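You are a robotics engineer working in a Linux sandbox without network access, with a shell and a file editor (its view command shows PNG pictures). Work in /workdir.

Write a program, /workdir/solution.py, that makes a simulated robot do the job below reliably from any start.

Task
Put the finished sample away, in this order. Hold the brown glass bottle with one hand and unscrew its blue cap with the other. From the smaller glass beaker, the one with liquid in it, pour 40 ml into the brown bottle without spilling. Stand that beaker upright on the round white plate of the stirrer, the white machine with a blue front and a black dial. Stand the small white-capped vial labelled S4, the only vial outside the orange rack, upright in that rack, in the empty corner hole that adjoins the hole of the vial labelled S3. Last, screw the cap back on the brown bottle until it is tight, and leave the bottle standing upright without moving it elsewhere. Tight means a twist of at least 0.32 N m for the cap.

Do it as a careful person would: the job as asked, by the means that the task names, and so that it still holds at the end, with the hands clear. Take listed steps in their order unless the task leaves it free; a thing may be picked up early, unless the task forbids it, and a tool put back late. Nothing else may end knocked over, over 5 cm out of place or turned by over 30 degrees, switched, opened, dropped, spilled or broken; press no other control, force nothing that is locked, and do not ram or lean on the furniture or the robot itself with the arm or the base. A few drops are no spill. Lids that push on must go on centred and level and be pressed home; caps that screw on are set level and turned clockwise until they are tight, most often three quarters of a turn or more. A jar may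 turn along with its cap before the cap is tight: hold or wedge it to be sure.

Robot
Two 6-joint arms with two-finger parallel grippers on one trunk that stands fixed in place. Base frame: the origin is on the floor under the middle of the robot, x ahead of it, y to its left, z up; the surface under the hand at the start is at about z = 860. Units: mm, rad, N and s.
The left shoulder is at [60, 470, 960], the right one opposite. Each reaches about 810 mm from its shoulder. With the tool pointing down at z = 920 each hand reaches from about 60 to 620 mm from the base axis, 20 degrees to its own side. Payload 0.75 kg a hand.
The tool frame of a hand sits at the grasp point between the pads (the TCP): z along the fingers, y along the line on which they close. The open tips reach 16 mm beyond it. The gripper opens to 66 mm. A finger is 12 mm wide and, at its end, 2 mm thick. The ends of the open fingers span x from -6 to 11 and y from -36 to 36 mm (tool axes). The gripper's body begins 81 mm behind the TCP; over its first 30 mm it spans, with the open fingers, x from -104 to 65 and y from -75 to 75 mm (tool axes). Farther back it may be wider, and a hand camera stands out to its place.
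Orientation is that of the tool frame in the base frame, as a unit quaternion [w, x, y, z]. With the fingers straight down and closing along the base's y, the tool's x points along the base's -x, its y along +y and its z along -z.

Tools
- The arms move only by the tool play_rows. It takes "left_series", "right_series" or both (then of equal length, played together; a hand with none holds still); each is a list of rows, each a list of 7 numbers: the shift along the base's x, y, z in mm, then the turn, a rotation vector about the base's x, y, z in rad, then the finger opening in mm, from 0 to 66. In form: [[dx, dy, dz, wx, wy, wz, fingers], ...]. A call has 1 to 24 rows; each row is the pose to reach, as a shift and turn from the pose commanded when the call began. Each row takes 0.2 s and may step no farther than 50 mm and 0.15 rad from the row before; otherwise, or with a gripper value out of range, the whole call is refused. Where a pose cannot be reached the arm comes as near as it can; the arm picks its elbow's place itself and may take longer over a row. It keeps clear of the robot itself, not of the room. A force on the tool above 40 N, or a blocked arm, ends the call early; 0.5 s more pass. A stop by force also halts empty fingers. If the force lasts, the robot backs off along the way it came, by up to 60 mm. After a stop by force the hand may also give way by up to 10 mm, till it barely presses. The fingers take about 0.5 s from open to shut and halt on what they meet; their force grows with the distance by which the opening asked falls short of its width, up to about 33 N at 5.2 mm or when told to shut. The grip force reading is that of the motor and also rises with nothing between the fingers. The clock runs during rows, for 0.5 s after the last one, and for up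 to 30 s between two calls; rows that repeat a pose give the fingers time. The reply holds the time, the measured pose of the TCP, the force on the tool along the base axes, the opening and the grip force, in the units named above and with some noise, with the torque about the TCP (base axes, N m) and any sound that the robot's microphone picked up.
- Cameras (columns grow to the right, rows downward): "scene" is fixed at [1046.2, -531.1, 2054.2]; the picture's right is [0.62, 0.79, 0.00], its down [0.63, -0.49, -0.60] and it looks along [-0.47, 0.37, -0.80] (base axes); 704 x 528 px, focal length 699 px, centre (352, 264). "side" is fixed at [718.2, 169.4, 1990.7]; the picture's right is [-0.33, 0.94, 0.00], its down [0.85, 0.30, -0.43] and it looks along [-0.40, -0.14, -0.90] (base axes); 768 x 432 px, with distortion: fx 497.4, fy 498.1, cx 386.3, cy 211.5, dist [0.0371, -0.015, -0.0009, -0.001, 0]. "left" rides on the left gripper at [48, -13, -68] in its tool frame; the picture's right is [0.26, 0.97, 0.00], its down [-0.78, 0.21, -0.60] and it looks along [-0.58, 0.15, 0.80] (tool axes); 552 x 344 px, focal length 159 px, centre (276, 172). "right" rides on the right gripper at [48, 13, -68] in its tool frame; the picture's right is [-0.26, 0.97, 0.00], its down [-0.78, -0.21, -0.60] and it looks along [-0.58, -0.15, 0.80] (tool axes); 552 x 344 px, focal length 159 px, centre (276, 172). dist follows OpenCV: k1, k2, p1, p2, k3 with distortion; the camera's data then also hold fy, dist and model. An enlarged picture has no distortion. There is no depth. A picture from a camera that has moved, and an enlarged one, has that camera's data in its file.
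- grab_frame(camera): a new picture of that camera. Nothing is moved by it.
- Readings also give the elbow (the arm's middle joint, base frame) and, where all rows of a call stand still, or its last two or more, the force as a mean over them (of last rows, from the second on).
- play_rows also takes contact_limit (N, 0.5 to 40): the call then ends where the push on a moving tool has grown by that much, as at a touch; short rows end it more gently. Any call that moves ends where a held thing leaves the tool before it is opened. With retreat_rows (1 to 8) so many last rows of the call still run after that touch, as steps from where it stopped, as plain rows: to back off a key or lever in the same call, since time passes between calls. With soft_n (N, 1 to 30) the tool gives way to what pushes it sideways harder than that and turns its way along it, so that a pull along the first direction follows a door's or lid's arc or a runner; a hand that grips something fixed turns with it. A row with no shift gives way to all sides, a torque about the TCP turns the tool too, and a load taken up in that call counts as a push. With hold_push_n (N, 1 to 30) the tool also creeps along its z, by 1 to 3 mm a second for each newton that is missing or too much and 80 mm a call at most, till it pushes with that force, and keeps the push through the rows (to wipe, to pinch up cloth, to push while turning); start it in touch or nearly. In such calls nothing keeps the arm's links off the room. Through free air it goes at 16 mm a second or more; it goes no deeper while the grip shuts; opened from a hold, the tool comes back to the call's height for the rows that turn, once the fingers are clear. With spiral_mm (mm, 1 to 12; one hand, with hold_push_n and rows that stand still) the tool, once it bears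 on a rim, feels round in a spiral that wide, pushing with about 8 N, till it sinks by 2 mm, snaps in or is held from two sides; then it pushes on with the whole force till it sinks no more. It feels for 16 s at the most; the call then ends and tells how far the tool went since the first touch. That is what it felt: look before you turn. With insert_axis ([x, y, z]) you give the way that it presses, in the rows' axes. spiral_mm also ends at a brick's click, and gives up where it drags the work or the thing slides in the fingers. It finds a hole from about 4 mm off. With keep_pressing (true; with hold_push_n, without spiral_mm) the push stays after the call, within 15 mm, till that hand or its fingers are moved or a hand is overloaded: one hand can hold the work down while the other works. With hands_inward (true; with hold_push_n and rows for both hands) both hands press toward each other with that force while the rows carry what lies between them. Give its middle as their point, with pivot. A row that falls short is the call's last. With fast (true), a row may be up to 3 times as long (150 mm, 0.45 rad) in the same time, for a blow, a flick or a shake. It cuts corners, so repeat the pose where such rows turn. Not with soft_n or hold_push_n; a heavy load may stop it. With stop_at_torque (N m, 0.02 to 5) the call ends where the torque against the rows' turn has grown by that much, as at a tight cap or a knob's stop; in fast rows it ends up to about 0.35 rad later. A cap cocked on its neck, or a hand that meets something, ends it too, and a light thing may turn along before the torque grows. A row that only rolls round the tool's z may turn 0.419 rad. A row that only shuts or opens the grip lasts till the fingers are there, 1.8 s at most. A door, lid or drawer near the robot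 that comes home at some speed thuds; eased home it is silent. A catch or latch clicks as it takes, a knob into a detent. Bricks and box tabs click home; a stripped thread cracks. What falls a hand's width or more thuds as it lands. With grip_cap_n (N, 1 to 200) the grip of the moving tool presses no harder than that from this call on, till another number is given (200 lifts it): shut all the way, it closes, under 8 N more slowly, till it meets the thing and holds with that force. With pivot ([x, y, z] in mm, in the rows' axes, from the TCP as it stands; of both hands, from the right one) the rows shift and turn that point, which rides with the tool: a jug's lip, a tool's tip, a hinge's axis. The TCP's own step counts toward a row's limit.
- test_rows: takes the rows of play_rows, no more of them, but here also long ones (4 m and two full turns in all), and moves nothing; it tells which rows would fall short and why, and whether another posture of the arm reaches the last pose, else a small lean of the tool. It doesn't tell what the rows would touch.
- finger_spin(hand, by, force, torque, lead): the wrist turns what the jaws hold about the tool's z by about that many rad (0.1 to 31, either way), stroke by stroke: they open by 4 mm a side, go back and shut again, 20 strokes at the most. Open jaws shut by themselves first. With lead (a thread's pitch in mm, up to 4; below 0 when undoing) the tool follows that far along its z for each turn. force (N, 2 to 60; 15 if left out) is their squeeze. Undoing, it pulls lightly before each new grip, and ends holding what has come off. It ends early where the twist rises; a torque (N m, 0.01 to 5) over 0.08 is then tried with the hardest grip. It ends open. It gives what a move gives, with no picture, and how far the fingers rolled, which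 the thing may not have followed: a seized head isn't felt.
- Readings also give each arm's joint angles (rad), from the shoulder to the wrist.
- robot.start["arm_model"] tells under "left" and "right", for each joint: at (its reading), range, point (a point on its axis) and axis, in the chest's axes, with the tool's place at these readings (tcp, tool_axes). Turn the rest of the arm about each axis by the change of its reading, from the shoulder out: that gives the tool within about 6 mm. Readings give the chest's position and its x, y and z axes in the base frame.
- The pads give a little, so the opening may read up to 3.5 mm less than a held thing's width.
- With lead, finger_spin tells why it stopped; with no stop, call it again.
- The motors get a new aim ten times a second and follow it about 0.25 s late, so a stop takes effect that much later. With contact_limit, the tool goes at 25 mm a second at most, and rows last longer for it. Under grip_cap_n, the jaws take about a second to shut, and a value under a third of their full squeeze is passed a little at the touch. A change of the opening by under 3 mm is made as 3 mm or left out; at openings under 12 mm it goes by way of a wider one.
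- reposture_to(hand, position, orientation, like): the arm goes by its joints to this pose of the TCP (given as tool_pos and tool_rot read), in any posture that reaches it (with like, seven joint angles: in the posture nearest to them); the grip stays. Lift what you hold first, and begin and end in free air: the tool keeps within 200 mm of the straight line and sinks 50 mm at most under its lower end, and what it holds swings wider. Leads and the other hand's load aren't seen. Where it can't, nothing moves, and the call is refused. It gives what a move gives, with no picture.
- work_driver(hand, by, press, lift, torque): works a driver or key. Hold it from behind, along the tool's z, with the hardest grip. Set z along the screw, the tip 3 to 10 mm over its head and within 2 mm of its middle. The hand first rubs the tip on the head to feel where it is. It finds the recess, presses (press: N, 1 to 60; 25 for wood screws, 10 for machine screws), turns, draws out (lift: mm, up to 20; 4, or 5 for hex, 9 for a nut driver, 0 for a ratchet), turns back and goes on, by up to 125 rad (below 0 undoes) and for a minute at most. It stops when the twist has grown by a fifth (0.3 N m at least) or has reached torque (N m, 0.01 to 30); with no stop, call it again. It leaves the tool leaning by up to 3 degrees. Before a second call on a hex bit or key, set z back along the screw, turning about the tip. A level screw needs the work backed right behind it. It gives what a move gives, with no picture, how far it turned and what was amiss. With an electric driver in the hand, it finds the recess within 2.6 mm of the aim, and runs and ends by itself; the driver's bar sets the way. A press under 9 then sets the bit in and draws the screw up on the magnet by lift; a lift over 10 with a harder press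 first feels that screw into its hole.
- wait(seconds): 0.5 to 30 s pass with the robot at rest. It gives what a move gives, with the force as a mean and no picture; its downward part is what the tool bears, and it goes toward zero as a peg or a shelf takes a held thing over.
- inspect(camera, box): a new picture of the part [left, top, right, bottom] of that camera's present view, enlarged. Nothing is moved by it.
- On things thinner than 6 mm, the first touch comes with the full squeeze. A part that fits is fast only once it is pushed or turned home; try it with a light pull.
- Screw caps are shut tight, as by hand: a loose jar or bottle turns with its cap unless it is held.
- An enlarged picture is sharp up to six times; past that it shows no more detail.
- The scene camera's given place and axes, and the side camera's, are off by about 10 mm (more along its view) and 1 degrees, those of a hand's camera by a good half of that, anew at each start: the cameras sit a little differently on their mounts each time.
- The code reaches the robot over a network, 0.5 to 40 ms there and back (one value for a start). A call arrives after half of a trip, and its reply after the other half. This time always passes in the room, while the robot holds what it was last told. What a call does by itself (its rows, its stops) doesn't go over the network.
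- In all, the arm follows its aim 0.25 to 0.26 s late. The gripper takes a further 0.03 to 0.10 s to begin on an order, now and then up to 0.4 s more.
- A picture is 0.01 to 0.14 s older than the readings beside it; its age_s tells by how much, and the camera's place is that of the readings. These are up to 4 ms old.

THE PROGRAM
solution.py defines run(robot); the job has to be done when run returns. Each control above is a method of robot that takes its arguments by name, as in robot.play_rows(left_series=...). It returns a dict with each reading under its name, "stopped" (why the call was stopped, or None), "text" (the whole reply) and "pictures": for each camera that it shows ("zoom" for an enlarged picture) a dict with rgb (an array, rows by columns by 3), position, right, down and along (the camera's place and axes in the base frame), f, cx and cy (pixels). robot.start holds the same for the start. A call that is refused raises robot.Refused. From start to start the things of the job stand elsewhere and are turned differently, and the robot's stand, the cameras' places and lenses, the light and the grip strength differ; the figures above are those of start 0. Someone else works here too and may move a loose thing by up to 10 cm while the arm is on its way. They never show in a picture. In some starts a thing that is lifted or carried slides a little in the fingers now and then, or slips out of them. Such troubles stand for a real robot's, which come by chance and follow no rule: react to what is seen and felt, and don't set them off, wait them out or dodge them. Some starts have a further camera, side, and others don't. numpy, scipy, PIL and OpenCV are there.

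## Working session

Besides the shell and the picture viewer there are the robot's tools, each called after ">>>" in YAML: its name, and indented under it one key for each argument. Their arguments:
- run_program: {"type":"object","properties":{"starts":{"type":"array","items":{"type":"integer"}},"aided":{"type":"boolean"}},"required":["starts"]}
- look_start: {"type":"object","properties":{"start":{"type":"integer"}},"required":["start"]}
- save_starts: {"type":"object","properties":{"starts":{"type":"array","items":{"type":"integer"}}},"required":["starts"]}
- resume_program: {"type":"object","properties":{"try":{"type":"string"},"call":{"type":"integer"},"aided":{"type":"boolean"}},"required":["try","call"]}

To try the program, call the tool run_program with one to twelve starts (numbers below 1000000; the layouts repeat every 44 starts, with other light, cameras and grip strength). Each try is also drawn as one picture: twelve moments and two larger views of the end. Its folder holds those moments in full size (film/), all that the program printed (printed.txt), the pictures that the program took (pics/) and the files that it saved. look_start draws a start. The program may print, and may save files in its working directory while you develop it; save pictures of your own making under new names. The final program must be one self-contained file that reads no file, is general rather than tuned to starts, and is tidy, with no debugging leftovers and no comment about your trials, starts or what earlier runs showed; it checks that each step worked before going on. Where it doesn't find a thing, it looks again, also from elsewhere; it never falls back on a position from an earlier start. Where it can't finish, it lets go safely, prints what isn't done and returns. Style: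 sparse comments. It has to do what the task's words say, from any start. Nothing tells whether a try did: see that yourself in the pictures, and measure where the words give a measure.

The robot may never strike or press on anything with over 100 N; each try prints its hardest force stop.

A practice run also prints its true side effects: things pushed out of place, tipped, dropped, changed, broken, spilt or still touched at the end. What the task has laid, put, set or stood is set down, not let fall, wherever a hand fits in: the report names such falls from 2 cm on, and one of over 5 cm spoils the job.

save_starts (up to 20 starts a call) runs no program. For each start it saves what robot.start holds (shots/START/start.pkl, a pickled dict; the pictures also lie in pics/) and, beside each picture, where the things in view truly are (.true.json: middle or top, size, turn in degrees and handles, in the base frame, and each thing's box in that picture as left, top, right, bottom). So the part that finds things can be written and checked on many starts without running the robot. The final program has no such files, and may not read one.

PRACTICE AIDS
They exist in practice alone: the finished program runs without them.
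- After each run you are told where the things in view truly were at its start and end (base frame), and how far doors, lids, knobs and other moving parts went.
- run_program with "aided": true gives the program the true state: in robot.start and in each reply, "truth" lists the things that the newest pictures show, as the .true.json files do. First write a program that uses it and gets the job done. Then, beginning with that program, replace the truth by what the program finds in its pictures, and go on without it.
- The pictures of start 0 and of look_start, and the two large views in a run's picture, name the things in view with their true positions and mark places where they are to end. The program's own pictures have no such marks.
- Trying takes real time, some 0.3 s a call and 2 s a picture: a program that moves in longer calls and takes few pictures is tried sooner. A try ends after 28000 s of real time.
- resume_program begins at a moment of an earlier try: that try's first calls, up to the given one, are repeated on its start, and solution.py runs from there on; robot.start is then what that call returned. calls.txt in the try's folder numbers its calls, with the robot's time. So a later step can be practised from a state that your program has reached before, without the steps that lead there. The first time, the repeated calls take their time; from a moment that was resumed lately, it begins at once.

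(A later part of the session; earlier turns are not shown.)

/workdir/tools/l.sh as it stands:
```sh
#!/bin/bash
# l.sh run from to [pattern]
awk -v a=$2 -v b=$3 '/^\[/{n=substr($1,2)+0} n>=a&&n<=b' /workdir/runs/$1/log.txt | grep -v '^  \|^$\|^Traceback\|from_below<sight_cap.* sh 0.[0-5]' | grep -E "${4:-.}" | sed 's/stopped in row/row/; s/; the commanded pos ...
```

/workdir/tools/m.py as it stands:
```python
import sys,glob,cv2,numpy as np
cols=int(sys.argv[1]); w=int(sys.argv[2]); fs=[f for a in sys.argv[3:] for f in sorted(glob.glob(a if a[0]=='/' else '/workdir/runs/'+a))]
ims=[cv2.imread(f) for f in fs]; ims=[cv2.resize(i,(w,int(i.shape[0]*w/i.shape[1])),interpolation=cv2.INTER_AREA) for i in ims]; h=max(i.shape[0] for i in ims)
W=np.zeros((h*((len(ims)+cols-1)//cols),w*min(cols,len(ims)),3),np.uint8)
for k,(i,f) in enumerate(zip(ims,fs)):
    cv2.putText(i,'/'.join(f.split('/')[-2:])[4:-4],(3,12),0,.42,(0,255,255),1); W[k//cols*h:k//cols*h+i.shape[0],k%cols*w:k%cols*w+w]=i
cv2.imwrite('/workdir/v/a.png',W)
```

```bash
cd /workdir && cat src/b_survey.py; ls runs | tail -8; cat runs/030_start131/printed.txt runs/030_start99/printed.txt
```

```text
class Bench:
    """Map of the bench top from the scene camera; hand pictures matched to it calibrate cameras and arms."""

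    AREA = (240.0, 720.0, -620.0, 480.0)
    SCENE_SPREAD = [8, 8, 12, 0.015, 0.015, 0.015]
    JOINT_SPREAD = [0.02, 0.015, 0.015, 0.06, 0.05, 0.06]
    SAG_SPREAD = [0.004, 0.004, 0.006]
    # x, y towards the arm's side, height, swerve, pitch, roll
    TOUR = [(340, 330, 270, 0.0, 1.95, 0.0), (330, 190, 250, 0.2, 1.65, 1.3), (380, 150, 250, -0.2, 1.5, -1.4),
            (400, 60, 250, 0.0, 0.6, -2.6), (420, 0, 250, 0.3, 0.2, -1.9), (400, 100, 240, 0.0, 1.1, 0.0),
            (420, 20, 250, -0.3, 0.4, 1.9), (400, -100, 250, 0.15, 0.7, 2.9), (470, 80, 240, 0.15, 0.85, 2.9),
            (380, 250, 250, 0.2, 0.9, 2.6), (330, 420, 230, 0.1, 1.1, 2.8)]

    def __init__(self, robot, arms):
        self.robot, self.arms = robot, arms
        self.given = View(robot.start['pictures']['scene'])
        self.error = np.zeros(6)
        self.sightings = []
        x0, x1, y0, y1 = self.AREA
        x, y = np.meshgrid(np.arange(x0, x1), np.arange(y0, y1), indexing='ij')
        self.grid = np.dstack([x, y, np.full_like(x, BENCH)])
        self.pixels = self.given.project(self.grid)

    def scene(self):
        return self.given.shifted(self.error)

    def zoom(self, target, radius):
        """An enlarged picture from the scene camera."""
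        scene = self.scene()
        h, w = scene.rgb.shape[:2]
        box = box_round((target - scene.p) @ scene.R, radius, scene.f, scene.centre, w, h)
        return View(self.robot.inspect(camera='scene', box=box)['pictures']['zoom']).placed(scene.R, scene.p)

    def mosaic(self, scale=3):
        """The scene camera's view of the bench, put together from enlarged pictures."""
        view = self.scene()
        h, w = view.rgb.shape[:2]
        wanted = view.project(self.grid[30:400:20, 150:900:20].reshape(-1, 3))
        whole = self.robot.inspect(camera='scene', box=[0, 0, w, h])['pictures']['zoom']['rgb']
        rgb = cv2.resize(whole, None, fx=scale, fy=scale, interpolation=cv2.INTER_CUBIC)
        view.f, view.centre = view.f * scale, view.centre * scale
        for i, j in np.ndindex(scale, scale):
            box = [i * w // scale, j * h // scale, -(-(i + 1) * w // scale), -(-(j + 1) * h // scale)]
            if np.all((wanted > box[:2]) & (wanted < box[2:]), axis=1).sum() < 8:
                continue
            tile = View(self.robot.inspect(camera='scene', box=box)['pictures']['zoom'])
            k = view.f / tile.f
            shift = view.centre - k * tile.centre + 0.5 * (k - 1)
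            rgb = cv2.warpAffine(tile.rgb, np.array([[k, 0, shift[0]], [0, k, shift[1]]]), rgb.shape[1::-1],
                                 dst=rgb, borderMode=cv2.BORDER_TRANSPARENT)
        view.rgb = rgb
        return view

    def flatten(self, view):
        """Fine texture of the bench as seen from straight above at 1 mm a pixel, and where it is valid."""
        uv = view.project(self.grid)
        blur = ((self.grid - view.p) ** 2).sum(2) / (view.p[2] - BENCH) / view.f
        valid = view.inside(uv, 1) & (view.depth(self.grid) > 10) & (blur < 5)
        valid = cv2.erode(valid.astype(np.uint8), np.ones((9, 9), np.uint8))
        grey = np.log(view.rgb.astype(np.float32).mean(2) + 8)
        flat = view.sample(cv2.GaussianBlur(grey, (0, 0), 0.5), uv)
        fine = cv2.GaussianBlur(flat, (0, 0), 1.2) - cv2.GaussianBlur(flat, (0, 0), 7)
        return np.clip(fine, -0.5, 0.3) * valid, valid

    def draw(self):
        self.overview = self.mosaic()
        self.map, valid = self.flatten(self.overview)
        grain = cv2.cornerMinEigenVal(cv2.GaussianBlur(self.map, (0, 0), 1), 15)
        grain *= cv2.erode(valid, np.ones((21, 21), np.uint8))
        peaks = (grain == cv2.dilate(grain, np.ones((17, 17), np.uint8))) & (grain > np.percentile(grain[valid > 0], 60))
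        self.marks = np.argwhere(peaks)

    def match(self, view, half, reach, least):
        """Marks found again in a view: their numbers, pixels, weights (2 by 2) and scores."""
        flat, valid = self.flatten(view)
        pad = half + reach
        flat, drawn = np.pad(flat, pad), np.pad(self.map, pad)
        valid = cv2.dilate(valid, np.ones((reach, reach), np.uint8))
        found = []
        for n, (i, j) in enumerate(self.marks):
            if not valid[i, j]:
                continue
            patch = drawn[i + reach:i + pad + half + 1, j + reach:j + pad + half + 1]
            s = cv2.matchTemplate(flat[i:i + 2 * pad + 1, j:j + 2 * pad + 1], patch, cv2.TM_CCOEFF_NORMED)
            a, b = np.unravel_index(s.argmax(), s.shape)
            if s[a, b] < least or min(a, b) < 1 or max(a, b) >= 2 * reach:
                continue
            s = s[a - 1:a + 2, b - 1:b + 2].astype(float)
            mixed = (s[2, 0] + s[0, 2] - s[0, 0] - s[2, 2]) / 4
            curve = np.array([[2 * s[1, 1] - s[0, 1] - s[2, 1], mixed], [mixed, 2 * s[1, 1] - s[1, 0] - s[1, 2]]])
            sharp, ways = np.linalg.eigh(curve)
            if sharp[0] < 1e-4:
                continue
            fine = np.linalg.solve(curve, [(s[2, 1] - s[0, 1]) / 2, (s[1, 2] - s[1, 0]) / 2])
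            if np.abs(fine).max() < 1.5:
                place = self.grid[i, j] + [a - reach + fine[0], b - reach + fine[1], 0]
                found.append((n, view.project(place), (ways * np.sqrt(sharp / sharp[1])).T, s[1, 1]))
        return [np.array(column) for column in zip(*found)] if len(found) >= 6 else None

    def register(self, arm, view, reach):
        """Match a hand picture to the map and keep what fits one camera pose."""
        x, rng = np.zeros(6), np.random.default_rng(0)
        spread = np.array([20, 20, 20, 0.07, 0.07, 0.07])
        for half, far, least, noise in ((32, reach, 0.4, 4), (22, 10, 0.55, 1.5), (16, 4, 0.65, 0.5)):
            found = self.match(view.shifted(x), half, far, least)
            if found is None:
                return False
            which, uv, weight, score = found
            places = self.grid[tuple(self.marks[which].T)]

            def misses(y):
                return np.einsum('nij,nj->ni', weight, (view.shifted(y).hit(uv) - places)[:, :2]).ravel()

            if half == 32:
                now = misses(x)
                J = np.array([misses(0.01 * d) - now for d in np.diag(spread)]).T * 100
                guesses = []
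                for _ in range(300):
                    k = 2 * rng.choice(len(which), 3, replace=False)
                    A = J[np.r_[k, k + 1]]
                    y = np.linalg.solve(A.T @ A + 5 * np.eye(6), -A.T @ now[np.r_[k, k + 1]])
                    guesses.append((score @ np.exp(-((now + J @ y).reshape(-1, 2) ** 2).sum(1) / 32), y))
                x = max(guesses, key=lambda guess: guess[0])[1] * spread
            x = least_squares(lambda y: np.r_[misses(y) / noise, y / spread], x, loss='cauchy', x_scale=spread).x
        good = np.linalg.norm(misses(x).reshape(-1, 2), axis=1) < 1.2
        if good.sum() < max(8, 0.6 * len(good)):
            return False
        self.sightings.append((arm, view, self.pixels[tuple(self.marks[which[good]].T)], uv[good], weight[good]))
        return True

    def adjust(self):
        """Fit the scene camera's and both arms' errors to all sightings; gives each sighting's misfit."""
        if not self.sightings:
            return []
        spread = np.concatenate([self.SCENE_SPREAD] + [np.r_[self.JOINT_SPREAD, a.camera_spread, self.SAG_SPREAD] for a in self.arms])
        prior = np.concatenate([np.zeros(6)] + [np.r_[np.zeros(6), a.camera_error, np.zeros(3)] for a in self.arms])
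        part = {self.arms[0]: slice(6, 21), self.arms[1]: slice(21, 36)}

        def misses(x):
            scene = self.given.shifted(x[:6])
            return [np.einsum('nij,nj->ni', weight,
                              (view.placed(*arm.eye(view.q, x[part[arm]])).hit(uv) - scene.hit(pixels))[:, :2]).ravel()
                    for arm, view, pixels, uv, weight in self.sightings]

        x = np.r_[self.error, self.arms[0].error, self.arms[1].error]
        x = least_squares(lambda y: np.r_[softened(np.concatenate(misses(y)) / 1.2), (y - prior) / spread], x,
                          x_scale=spread, max_nfev=8).x
        self.error = x[:6]
        scene = self.scene()
        self.grid = scene.hit(self.pixels)
        self.overview = self.overview.placed(scene.R, scene.p)
        for arm in self.arms:
            arm.error = x[part[arm]]
        return [float(np.sqrt(np.mean(m ** 2))) for m in misses(x)]

    def parking(self, arm):
        """Joint readings at which the arm is out of the way and hides least from the scene camera."""
        wanted, eye = self.grid[50:300:20, 200:800:20], self.scene().p
        places = [(abs(a), arm.solve(facing(a, 1.4), at(arm.base + 250 * level(a), 330)))
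                  for a in np.sign(arm.base[1]) * np.arange(0, 1.8, 0.35)]
        return min(places, key=lambda place: arm.hides(eye, wanted, place[1]).mean() + 0.01 * place[0])[1]

    def tour(self, arm):
        """Joint readings from which a hand sees the bench from many sides."""
        side = np.sign(arm.base[1])
        stops = []
        for x, y, height, swerve, pitch, roll in self.TOUR:
            p = at((x, side * y), height)
            stops.append(arm.solve(facing(bearing(p - arm.base) + side * swerve, pitch, side * roll), p))
        return [q for q in stops if q is not None]

    def calibrate(self, arm, views):
        """Find an arm's errors from its pictures."""
        sight_fingers(arm, views)
        for last_round in (False, True):
            for view in views:
                used = [s[1].q for s in self.sightings if s[0] is arm]
                if not any(q is view.q for q in used):
                    reach = 55 if len(used) < 3 else 12 if last_round else 25
                    if self.register(arm, view.placed(*arm.eye(view.q)), reach):
                        self.adjust()
            misfits = self.adjust()
            while max(misfits, default=0) > 1.5:
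                del self.sightings[np.argmax(misfits)]
                misfits = self.adjust()
        return sum(s[0] is arm for s in self.sightings) >= 5


def softened(misses):
    return misses * np.sqrt(2 / (1 + np.sqrt(1 + misses ** 2)))


def sight_fingers(arm, views):
    """Find how the camera sits on the hand from the outline of the open fingers."""
    grey = np.percentile([view.rgb.mean(2) for view in views], 75, axis=0).astype(np.float32)
    grey = cv2.resize(grey, None, fx=3, fy=3, interpolation=cv2.INTER_CUBIC)
    dark = (grey < np.percentile(grey, [8, 65]).mean()).astype(np.uint8)
    outside = cv2.distanceTransform(1 - dark, cv2.DIST_L2, 5) - cv2.distanceTransform(dark, cv2.DIST_L2, 5)
    outside = cv2.GaussianBlur(outside / 3, (0, 0), 3).astype(float)
    finger = np.vstack([np.linspace([2.1, 33, 15.5], [5.3, 33, 15.5], 3), np.linspace([-3.1, 33.6, 9.9], [-19.3, 38, -35], 9),
                        np.linspace([9.2, 37.7, 11.1], [14.7, 48.6, -15], 7)])
    outline, camera = np.vstack([finger, finger * [1, -1, 1]]), views[0].placed(*arm.mount)

    def misses(x):
        return map_coordinates(outside, (3 * camera.shifted(x).project(outline) - 0.5).T[::-1], order=1, mode='nearest')

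    spread = np.array([6, 6, 6, 0.008, 0.008, 0.008])
    x = min((np.r_[3.0 * np.array(k) - 12, 0, 0, 0] for k in np.ndindex(9, 9, 9)), key=lambda x: np.abs(misses(x)).mean())
    x = least_squares(lambda y: np.r_[2 * misses(y), y / spread], x, x_scale=spread).x
    if misses(x).std() < 0.5:
        arm.error[6:12] = x
        arm.camera_error, arm.camera_spread = x, np.array([0.3, 0.3, 0.3, 0.003, 0.003, 0.003])
026_start0
027_start0
028_start131
028_start99
029_start131
029_start99
030_start131
030_start99
FAIL open 187 Failed('the cap does not come off')
Poured 39.2 ml.
FAIL close 675 Failed('the cap does not go over the neck')
FAIL close 813 Failed('the cap does not go over the neck')
FAIL close 961 Failed('the left hand is held up')
FAIL close 1012 Failed('the left hand is held up')
searched brown bottle 1027
FAIL close 1074 Failed('the left hand is held up')
Poured 43.8 ml.
FAIL close 515 Failed('the right hand is held up')
FAIL close 574 Failed('the right hand is held up')
FAIL close 626 Failed('the right hand is held up')
FAIL close 686 Failed('the right hand is held up')
FAIL close 739 Failed('the right hand is held up')
```

```bash
cd /workdir && tools/l.sh 030_start131 560 830 | head -150
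```

```text
[565 t1117] ease insert 13.81 [-1.4 1.2 5.3] T+0.04 [631.4 33.1 12.5]
[570 t1123] fit Vial confirm<seen<verify sh 0.83 [630. 33.9 5.3] moved [-0.5 -0.7 2. ] tilt0.0 err [-4. 1.9 1.3]
[574 t1133] ===== 5 close
[576 t1136] fit Bottle confirm<confirm<g sh 0.75 [410. -87.5 0.8] moved [-0.2 -0.2 0.8] tilt0.0 err [-1. 0.5 0.8]
[576 t1136] Bottle.confirm True False blue -37.73
[578 t1140] fit Cap confirm<inspect<look_at sh 0.97 [404.7 -458.5 -1.4] moved [-0.6 1.2 -1.4] tilt0.0 err [-0.3 0.5 -1.4]
[583 t1158] fit Bottle confirm<confirm<g sh 0.63 [409. -88.3 0.8] moved [-1. -0.8 0.8] tilt0.0 err [-2. -0.3 0.8]
[583 t1158] Bottle.confirm True False blue -31.09
[587 t1164] fit Bottle confirm<confirm<g sh 0.60 [408.8 -87.3 0.3] moved [-0.2 1. 0.3] tilt0.0 err [-2.2 0.7 0.3]
[587 t1164] Bottle.confirm True False blue -40.24
[591 t1172] shut left brown bottle 59.70 [406.6 -84.1 103. ]
[592 t1173] hold left 1.37 -0.17 1.83 w 59.70
[595 t1177] fit Cap confirm<inspect<pick_cap sh 0.99 [404.5 -459. -0.3] moved [-0.3 -0.5 -0.3] tilt0.0 err [-0.5 0. -0.3]
[598 t1182] shut right blue cap 45.50 [405.2 -459.1 21.8]
[599 t1182] fit Cap confirm<pick_cap<refit sh 0.93 [405.2 -459.5 1. ] moved [0.7 -0.5 1. ] tilt0.0 err [-0.8 -0.5 0. ]
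[601 t1184] fit Cap follow<review<review sh 0.82 [3.7 -0.6 -839.2] moved [-0.1 -0.6 0.4] tilt168.8 
[601 t1184] review Cap pick_cap<refit NEW turn [-0. 0.5 0. ] foot [-0.1 -0.6 0.4] err [-0. -1.3 -0.4] tilt 0.16 0
[602 t1184] fit Bottle sight_neck<refit<close sh 0.90 [405.5 -83.9 -4.6] moved [-3. 3.1 -4.6] tilt0.0 err [-5.5 3.1 -4.6]
[605 t1190] fit Cap follow<review<review sh 0.91 [4.1 -0.3 -839.5] moved [0.3 0.2 -0.4] tilt169.9 
[605 t1190] review Cap centre<refit NEW turn [-0. -0.6 0. ] foot [0.2 -0.3 0.1] err [-2.2 0.2 -0.4] tilt 1.11 0
[611 t1200] fit Cap from_below<sight_cap<centre sh 0.80 [404.5 -82.2 142.2] moved [-0.6 1.1 4.2] tilt0.3 err [-2.5 0.7 -0.8]
[611 t1200] fit Cap from_below<sight_cap<centre sh 0.80 [404.5 -82.3 142.4] moved [-0.5 1. -1.6] tilt0.2 err [-2.5 0.6 -0.6]
[611 t1200] fit Cap from_below<sight_cap<centre sh 0.80 [404.6 -82.4 142.7] moved [-0.5 0.9 -7.3] tilt0.2 err [-2.4 0.6 -0.3]
[615 t1206] fit Cap from_below<sight_cap<centre sh 0.81 [405.1 -83.4 143.8] moved [0. -0. 5.8] tilt0.3 err [-2.9 0.6 -1.2]
[615 t1206] fit Cap from_below<sight_cap<centre sh 0.81 [405.1 -83.5 144.1] moved [0.1 -0.1 0.1] tilt0.2 err [-2.9 0.5 -0.9]
[615 t1206] fit Cap from_below<sight_cap<centre sh 0.82 [405.2 -83.6 144.4] moved [0.1 -0.2 -5.6] tilt0.1 err [-2.8 0.4 -0.6]
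[621 t1216] ease refit 23.96 [5.5 9.4 11.6] T-0.02 [406.3 -83.2 136. ]
[625 t1224] ease refit -3.97 [-13.6 -14.9 -9.5] T-0.01 [405.5 -83.3 148. ]
[626 t1224] fit Cap follow<review<review sh 0.92 [4. -0.3 -839.5] moved [-0.1 0. -0. ] tilt170.0 
[626 t1224] review Cap centre<refit NEW turn [-0. -0.8 0. ] foot [0.1 -0.3 0.1] err [-1.6 -0.3 -0. ] tilt 0.88 0
[628 t1226] fit Cap from_below<sight_cap<centre sh 0.79 [404.6 -82.4 144.7] moved [-0.4 0.6 6.7] tilt0.8 err [-2.5 0.4 -0.3]
[628 t1226] fit Cap from_below<sight_cap<centre sh 0.79 [404.6 -82.5 145. ] moved [-0.3 0.6 1. ] tilt0.8 err [-2.5 0.3 -0. ]
[628 t1226] fit Cap from_below<sight_cap<centre sh 0.79 [404.7 -82.6 145.3] moved [-0.3 0.5 -4.7] tilt0.8 err [-2.4 0.3 0.2]
[633 t1235] ease refit 23.69 [-0.6 -1.4 5.5] T+0.01 [407.4 -84.9 135.6]
[638 t1244] ease refit -1.97 [-13.6 -13. -8.4] T-0.01 [406.6 -85.4 146. ]
[639 t1244] fit Cap follow<review<review sh 0.92 [4. -0.3 -839.6] moved [0. 0. -0.] tilt170.0 
[639 t1244] review Cap centre<refit NEW turn [-0. -0.8 0. ] foot [0.1 -0.3 0.1] err [-2.5 -0.5 -0. ] tilt 0.82 0
[642 t1248] fit Cap from_below<sight_cap<centre sh 0.70 [404. -82.2 143.6] moved [-1.1 0.7 5.6] tilt2.1 err [-3.2 0.2 -2.4]
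[642 t1248] fit Cap from_below<sight_cap<centre sh 0.78 [404.1 -81.8 145.3] moved [-1. 1.2 1.3] tilt0.2 err [-2.9 0.2 -0.7]
[642 t1248] fit Cap from_below<sight_cap<centre sh 0.79 [404.1 -81.9 145.7] moved [-0.9 1.1 -4.3] tilt0.1 err [-2.9 0.1 -0.3]
[644 t1250] fit Cap from_below<sight_cap<centre sh 0.76 [404.6 -82.9 145.2] moved [-0.4 0.1 7.2] tilt0.4 err [-3.3 1.1 -0.8]
[644 t1250] fit Cap from_below<sight_cap<centre sh 0.79 [404.8 -83. 145.7] moved [-0.3 -0. 1.7] tilt0.2 err [-3.2 1. -0.3]
[644 t1250] fit Cap from_below<sight_cap<centre sh 0.79 [404.8 -83.1 146.1] moved [-0.2 -0.1 -3.9] tilt0.0 err [-3.2 0.9 0.1]
[650 t1261] ease refit 23.84 [-11.4 -10.7 -1. ] T+0.01 [405.4 -81.4 135.9]
[654 t1269] ease refit -0.15 [-15.8 -17. -8.7] T-0.03 [404.6 -82.7 144.2]
[655 t1269] fit Cap follow<review<review sh 0.94 [4. -0.2 -839.6] moved [0. 0. -0.1] tilt170.2 
[655 t1269] review Cap centre<refit NEW turn [-0. -0.9 0. ] foot [0.1 -0.2 0. ] err [-2.5 0.3 0.2] tilt 0.17 1
[660 t1276] fit Cap from_below<sight_cap<centre sh 0.78 [404.6 -81.4 140.9] moved [-0.7 1.3 2.9] tilt0.4 err [-2.3 0.6 -1.1]
[660 t1276] fit Cap from_below<sight_cap<centre sh 0.79 [404.7 -81.5 141.3] moved [-0.6 1.2 -2.7] tilt0.3 err [-2.3 0.5 -0.7]
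[660 t1276] fit Cap from_below<sight_cap<centre sh 0.79 [404.8 -81.7 141.7] moved [-0.5 1.1 -8.3] tilt0.3 err [-2.2 0.4 -0.3]
[666 t1286] fit Cap from_below<sight_cap<centre sh 0.78 [404.7 -82.6 141.8] moved [-0.5 0.1 3.8] tilt1.0 err [-3.1 0.5 -0.2]
[666 t1286] fit Cap from_below<sight_cap<centre sh 0.79 [404.8 -82.7 142.2] moved [-0.5 0. -1.8] tilt1.0 err [-3. 0.4 0.2]
[666 t1286] fit Cap from_below<sight_cap<centre sh 0.78 [404.9 -82.8 142.6] moved [-0.4 -0.1 -7.4] tilt1.0 err [-2.9 0.3 0.6]
[672 t1297] ease refit 24.01 [0.5 -0.9 10.6] T+0.03 [406.8 -82.8 136.1]
[675 t1302] ease refit 7.73 [-3.1 -4. 4.2] T+0.06 [406.3 -83.5 136.2]
[675 t1302] Traceback (most recent call last):
<run_path>.Failed: the cap does not go over the neck
[681 t1312] fit Cap follow<review<review sh 0.86 [3.7 -0.6 -839.2] moved [-0.2 -0.4 0.4] tilt168.9 
[681 t1312] review Cap put<set_aside NEW turn [-0. 0.3 0. ] foot [-0.1 -0.6 0.4] err [-0.3 -1.3 -0.2] tilt 1.33 1
[689 t1327] ease put 13.43 [-5.7 -1.5 7.4] T+0.04 [406. -459.8 -0.4]
[706 t1355] fit Bottle confirm<confirm<g sh 0.63 [409. -86.7 0.7] moved [0.2 0.6 0.7] tilt0.0 err [-1. 0.3 0.7]
[706 t1355] Bottle.confirm True False blue -30.83
[708 t1359] fit Cap confirm<inspect<look_at sh 1.00 [405.5 -458.8 -1.1] moved [-0.4 1. -1.1] tilt0.0 err [0.5 0.2 -1.1]
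[713 t1381] fit Bottle confirm<confirm<g sh 0.65 [408. -87.4 0.6] moved [-1. -0.7 0.6] tilt0.0 err [-2. -0.4 0.6]
[713 t1381] Bottle.confirm True False blue -30.48
[717 t1387] fit Bottle confirm<confirm<g sh 0.67 [407.8 -86.6 0.8] moved [-0.1 0.8 0.8] tilt0.0 err [-2.2 0.4 0.8]
[717 t1387] Bottle.confirm True False blue -37.94
[722 t1397] shut left brown bottle 59.40 [406. -83. 103.1]
[723 t1398] hold left 1.37 -0.17 1.83 w 59.40
[726 t1402] fit Cap confirm<inspect<pick_cap sh 0.99 [405.3 -459. -0.3] moved [-0.2 -0.2 -0.3] tilt0.0 err [0.3 -0. -0.3]
[730 t1410] shut right blue cap 45.20 [405.5 -458.7 22.5]
[731 t1410] fit Cap confirm<pick_cap<refit sh 0.96 [405.3 -459.1 0.1] moved [-0. -0. 0.1] tilt0.0 err [-0.7 -1.1 0.1]
[733 t1412] fit Cap follow<review<review sh 0.86 [4.4 -0.6 -837.5] moved [-0.2 -0.6 0.5] tilt168.8 
[733 t1412] review Cap pick_cap<refit NEW turn [-0. 0.2 0. ] foot [-0.2 -0.6 0.5] err [0.3 -1. -0.6] tilt 0.51 1
[734 t1412] fit Bottle sight_neck<refit<close sh 0.84 [405. -83.1 -4.6] moved [-2.8 3.5 -4.6] tilt0.0 err [-5. 2.9 -4.6]
[737 t1417] fit Cap follow<review<review sh 0.96 [4.6 -0.3 -837.9] moved [0.3 0.3 -0.4] tilt169.5 
[737 t1417] review Cap centre<refit NEW turn [-0. -0.5 0. ] foot [0.1 -0.3 0.1] err [-2. -0.4 -0.3] tilt 0.74 0
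[744 t1429] fit Cap from_below<sight_cap<centre sh 0.80 [406.5 -82.4 142.8] moved [1.5 0.4 4.8] tilt1.3 err [-2.7 0.3 -1.2]
[744 t1429] fit Cap from_below<sight_cap<centre sh 0.80 [406.5 -82.5 143.1] moved [1.6 0.3 -0.9] tilt1.3 err [-2.7 0.3 -0.9]
[744 t1429] fit Cap from_below<sight_cap<centre sh 0.83 [406.6 -82.6 143.5] moved [1.7 0.3 -6.5] tilt1.3 err [-2.6 0.2 -0.6]
[747 t1433] fit Cap from_below<sight_cap<centre sh 0.78 [404.6 -82.4 143. ] moved [-0.3 0.5 5. ] tilt1.2 err [-2.5 0.4 -1. ]
[747 t1433] fit Cap from_below<sight_cap<centre sh 0.80 [404.7 -82.5 143.4] moved [-0.2 0.4 -0.6] tilt1.1 err [-2.4 0.3 -0.6]
[747 t1433] fit Cap from_below<sight_cap<centre sh 0.80 [404.8 -82.6 143.7] moved [-0.1 0.3 -6.3] tilt1.1 err [-2.3 0.2 -0.3]
[752 t1442] ease refit 23.97 [-0.7 -1.7 2.3] T+0.02 [406. -83.5 136. ]
[756 t1450] ease refit -0.27 [-0.1 -0.3 -0.3] T-0.04 [404. -83.6 144.3]
[757 t1450] fit Cap follow<review<review sh 0.96 [4.8 -0.2 -838.1] moved [0.1 0.1 -0.2] tilt169.2 
[757 t1450] review Cap centre<refit NEW turn [-0. -0.3 0. ] foot [0.2 -0.2 -0. ] err [-2.2 0.3 0.4] tilt 0.67 0
[763 t1459] fit Cap from_below<sight_cap<centre sh 0.78 [404.6 -81.1 144.2] moved [-0.5 1.3 6.2] tilt0.4 err [-2.4 0.8 -0.8]
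[763 t1459] fit Cap from_below<sight_cap<centre sh 0.78 [404.7 -81.2 144.5] moved [-0.4 1.2 0.5] tilt0.3 err [-2.3 0.7 -0.5]
[763 t1459] fit Cap from_below<sight_cap<centre sh 0.81 [404.8 -81.3 144.9] moved [-0.3 1.1 -5.1] tilt0.3 err [-2.3 0.6 -0.1]
[770 t1471] fit Cap from_below<sight_cap<centre sh 0.80 [405.2 -82.1 142. ] moved [0.1 0.3 4. ] tilt0.3 err [-2.8 0.9 -1. ]
[770 t1471] fit Cap from_below<sight_cap<centre sh 0.81 [405.3 -82.2 142.3] moved [0.2 0.2 -1.7] tilt0.2 err [-2.7 0.8 -0.7]
[770 t1471] fit Cap from_below<sight_cap<centre sh 0.81 [405.4 -82.3 142.6] moved [0.2 0.1 -7.4] tilt0.1 err [-2.6 0.7 -0.4]
[775 t1480] ease refit 23.97 [9.8 10.8 14.8] T-0.02 [407.1 -83.1 136.1]
[778 t1486] ease refit -0.06 [-14.6 -16.9 -8.4] T-0.03 [406.1 -83. 144.1]
[779 t1486] fit Cap follow<review<review sh 0.93 [4.7 -0.3 -838. ] moved [-0. -0.1 0. ] tilt169.0 
[779 t1486] review Cap centre<refit NEW turn [-0. -0.1 0. ] foot [0.2 -0.3 0. ] err [-1.7 -0.1 0. ] tilt 0.17 0
[786 t1497] fit Cap from_below<sight_cap<centre sh 0.76 [403.6 -81.4 142.3] moved [-1.6 0.9 4.3] tilt0.1 err [-2.4 0.6 -0.7]
[786 t1497] fit Cap from_below<sight_cap<centre sh 0.77 [403.7 -81.6 142.7] moved [-1.5 0.8 -1.3] tilt0.1 err [-2.3 0.5 -0.3]
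[786 t1497] fit Cap from_below<sight_cap<centre sh 0.77 [403.8 -81.6 143. ] moved [-1.5 0.7 -7. ] tilt0.2 err [-2.3 0.4 -0. ]
[788 t1499] fit Cap from_below<sight_cap<centre sh 0.78 [404.6 -82.5 142.5] moved [-0.6 -0.2 4.5] tilt0.1 err [-2.3 0.5 -0.5]
[788 t1499] fit Cap from_below<sight_cap<centre sh 0.78 [404.7 -82.6 142.8] moved [-0.5 -0.3 -1.2] tilt0.2 err [-2.3 0.4 -0.2]
[788 t1499] fit Cap from_below<sight_cap<centre sh 0.79 [404.8 -82.7 143.1] moved [-0.4 -0.4 -6.9] tilt0.3 err [-2.2 0.3 0.1]
[794 t1510] ease refit 23.76 [6.8 6.9 13.3] T-0.07 [406. -80.8 135.8]
[799 t1520] ease refit -1.08 [-15.9 -16.9 -8.3] T-0.01 [405.2 -81.8 145.1]
[800 t1520] fit Cap follow<review<review sh 0.96 [4.6 -0.3 -838. ] moved [-0.1 0. 0.1] tilt169.7 
[800 t1520] review Cap centre<refit NEW turn [-0. -0.7 0. ] foot [0.1 -0.3 0.1] err [-1.8 0.2 0. ] tilt 0.09 1
[801 t1520] fit Cap from_below<sight_cap<centre sh 0.77 [404.6 -80.9 144.3] moved [-0.8 1.4 6.3] tilt0.3 err [-2.4 1.1 -0.7]
[801 t1520] fit Cap from_below<sight_cap<centre sh 0.77 [404.6 -81. 144.7] moved [-0.7 1.3 0.7] tilt0.2 err [-2.4 1. -0.3]
[801 t1520] fit Cap from_below<sight_cap<centre sh 0.78 [404.7 -81.1 145.1] moved [-0.6 1.2 -4.9] tilt0.2 err [-2.3 0.9 0.1]
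[803 t1522] fit Cap from_below<sight_cap<centre sh 0.79 [404.8 -82.5 144.5] moved [-0.6 -0.2 6.5] tilt0.1 err [-2.2 0.5 -0.5]
[803 t1522] fit Cap from_below<sight_cap<centre sh 0.77 [404.8 -82.6 144.9] moved [-0.5 -0.3 0.9] tilt0.2 err [-2.2 0.5 -0.1]
[803 t1522] fit Cap from_below<sight_cap<centre sh 0.77 [404.9 -82.7 145.2] moved [-0.5 -0.4 -4.8] tilt0.4 err [-2.1 0.4 0.2]
[809 t1532] ease refit 23.91 [-15.5 -15.7 -4.2] T-0.07 [406.6 -82.1 136. ]
[813 t1539] ease refit 6.05 [-4.6 -3.8 0.1] T-0.02 [405.3 -84. 138.1]
[813 t1539] Traceback (most recent call last):
<run_path>.Failed: the cap does not go over the neck
[818 t1548] fit Cap follow<review<review sh 0.88 [4.5 -0.6 -837.7] moved [-0.2 -0.4 0.3] tilt168.5 
[818 t1548] review Cap put<set_aside NEW turn [-0. 0.4 0. ] foot [-0.1 -0.6 0.4] err [-0.3 -1.1 -0.2] tilt 1.79 1
[827 t1564] ease put 14.44 [-9.7 -1.4 5.3] T+0.10 [407. -459.1 -0.4]
```

```bash
cd /workdir && ls runs/030_start131/f602* runs/030_start131/f615* runs/030_start131/f734*; grep -h 'sight_neck' runs/0*/log.txt | cut -c1-170; python3 tools/m.py 2 800 '030_start131/f602*.jpg' '030_start131/f615_*2_Cap.jpg' '030_start131/f734*.jpg' '030_start99/f4[0-9]*_Bottle.jpg'
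```

```text
runs/030_start131/f602_64_Bottle.jpg
runs/030_start131/f602_64_Bottle.vw
runs/030_start131/f615_69_Cap.jpg
runs/030_start131/f615_69_Cap.vw
runs/030_start131/f615_70_Cap.jpg
runs/030_start131/f615_70_Cap.vw
runs/030_start131/f615_71_Cap.jpg
runs/030_start131/f615_71_Cap.vw
runs/030_start131/f734_98_Bottle.jpg
runs/030_start131/f734_98_Bottle.vw
[602 t1184] fit Bottle sight_neck<refit<close sh 0.90 [405.5 -83.9  -4.6] moved [-3.   3.1 -4.6] tilt0.0 err [-5.5  3.1 -4.6]
[734 t1412] fit Bottle sight_neck<refit<close sh 0.84 [405.  -83.1  -4.6] moved [-2.8  3.5 -4.6] tilt0.0 err [-5.   2.9 -4.6]
[871 t1646] fit Bottle sight_neck<refit<close sh 0.76 [404.  -81.2  -2.5] moved [-3.   2.5 -2.5] tilt0.0 err [-5.   2.8 -2.5]
[404 t772] fit Bottle sight_neck<refit<close sh 0.63 [422.8  -1.3   1.8] moved [-0.3 -1.5  1.8] tilt0.0 err [-3.2  1.7  1.8]
```

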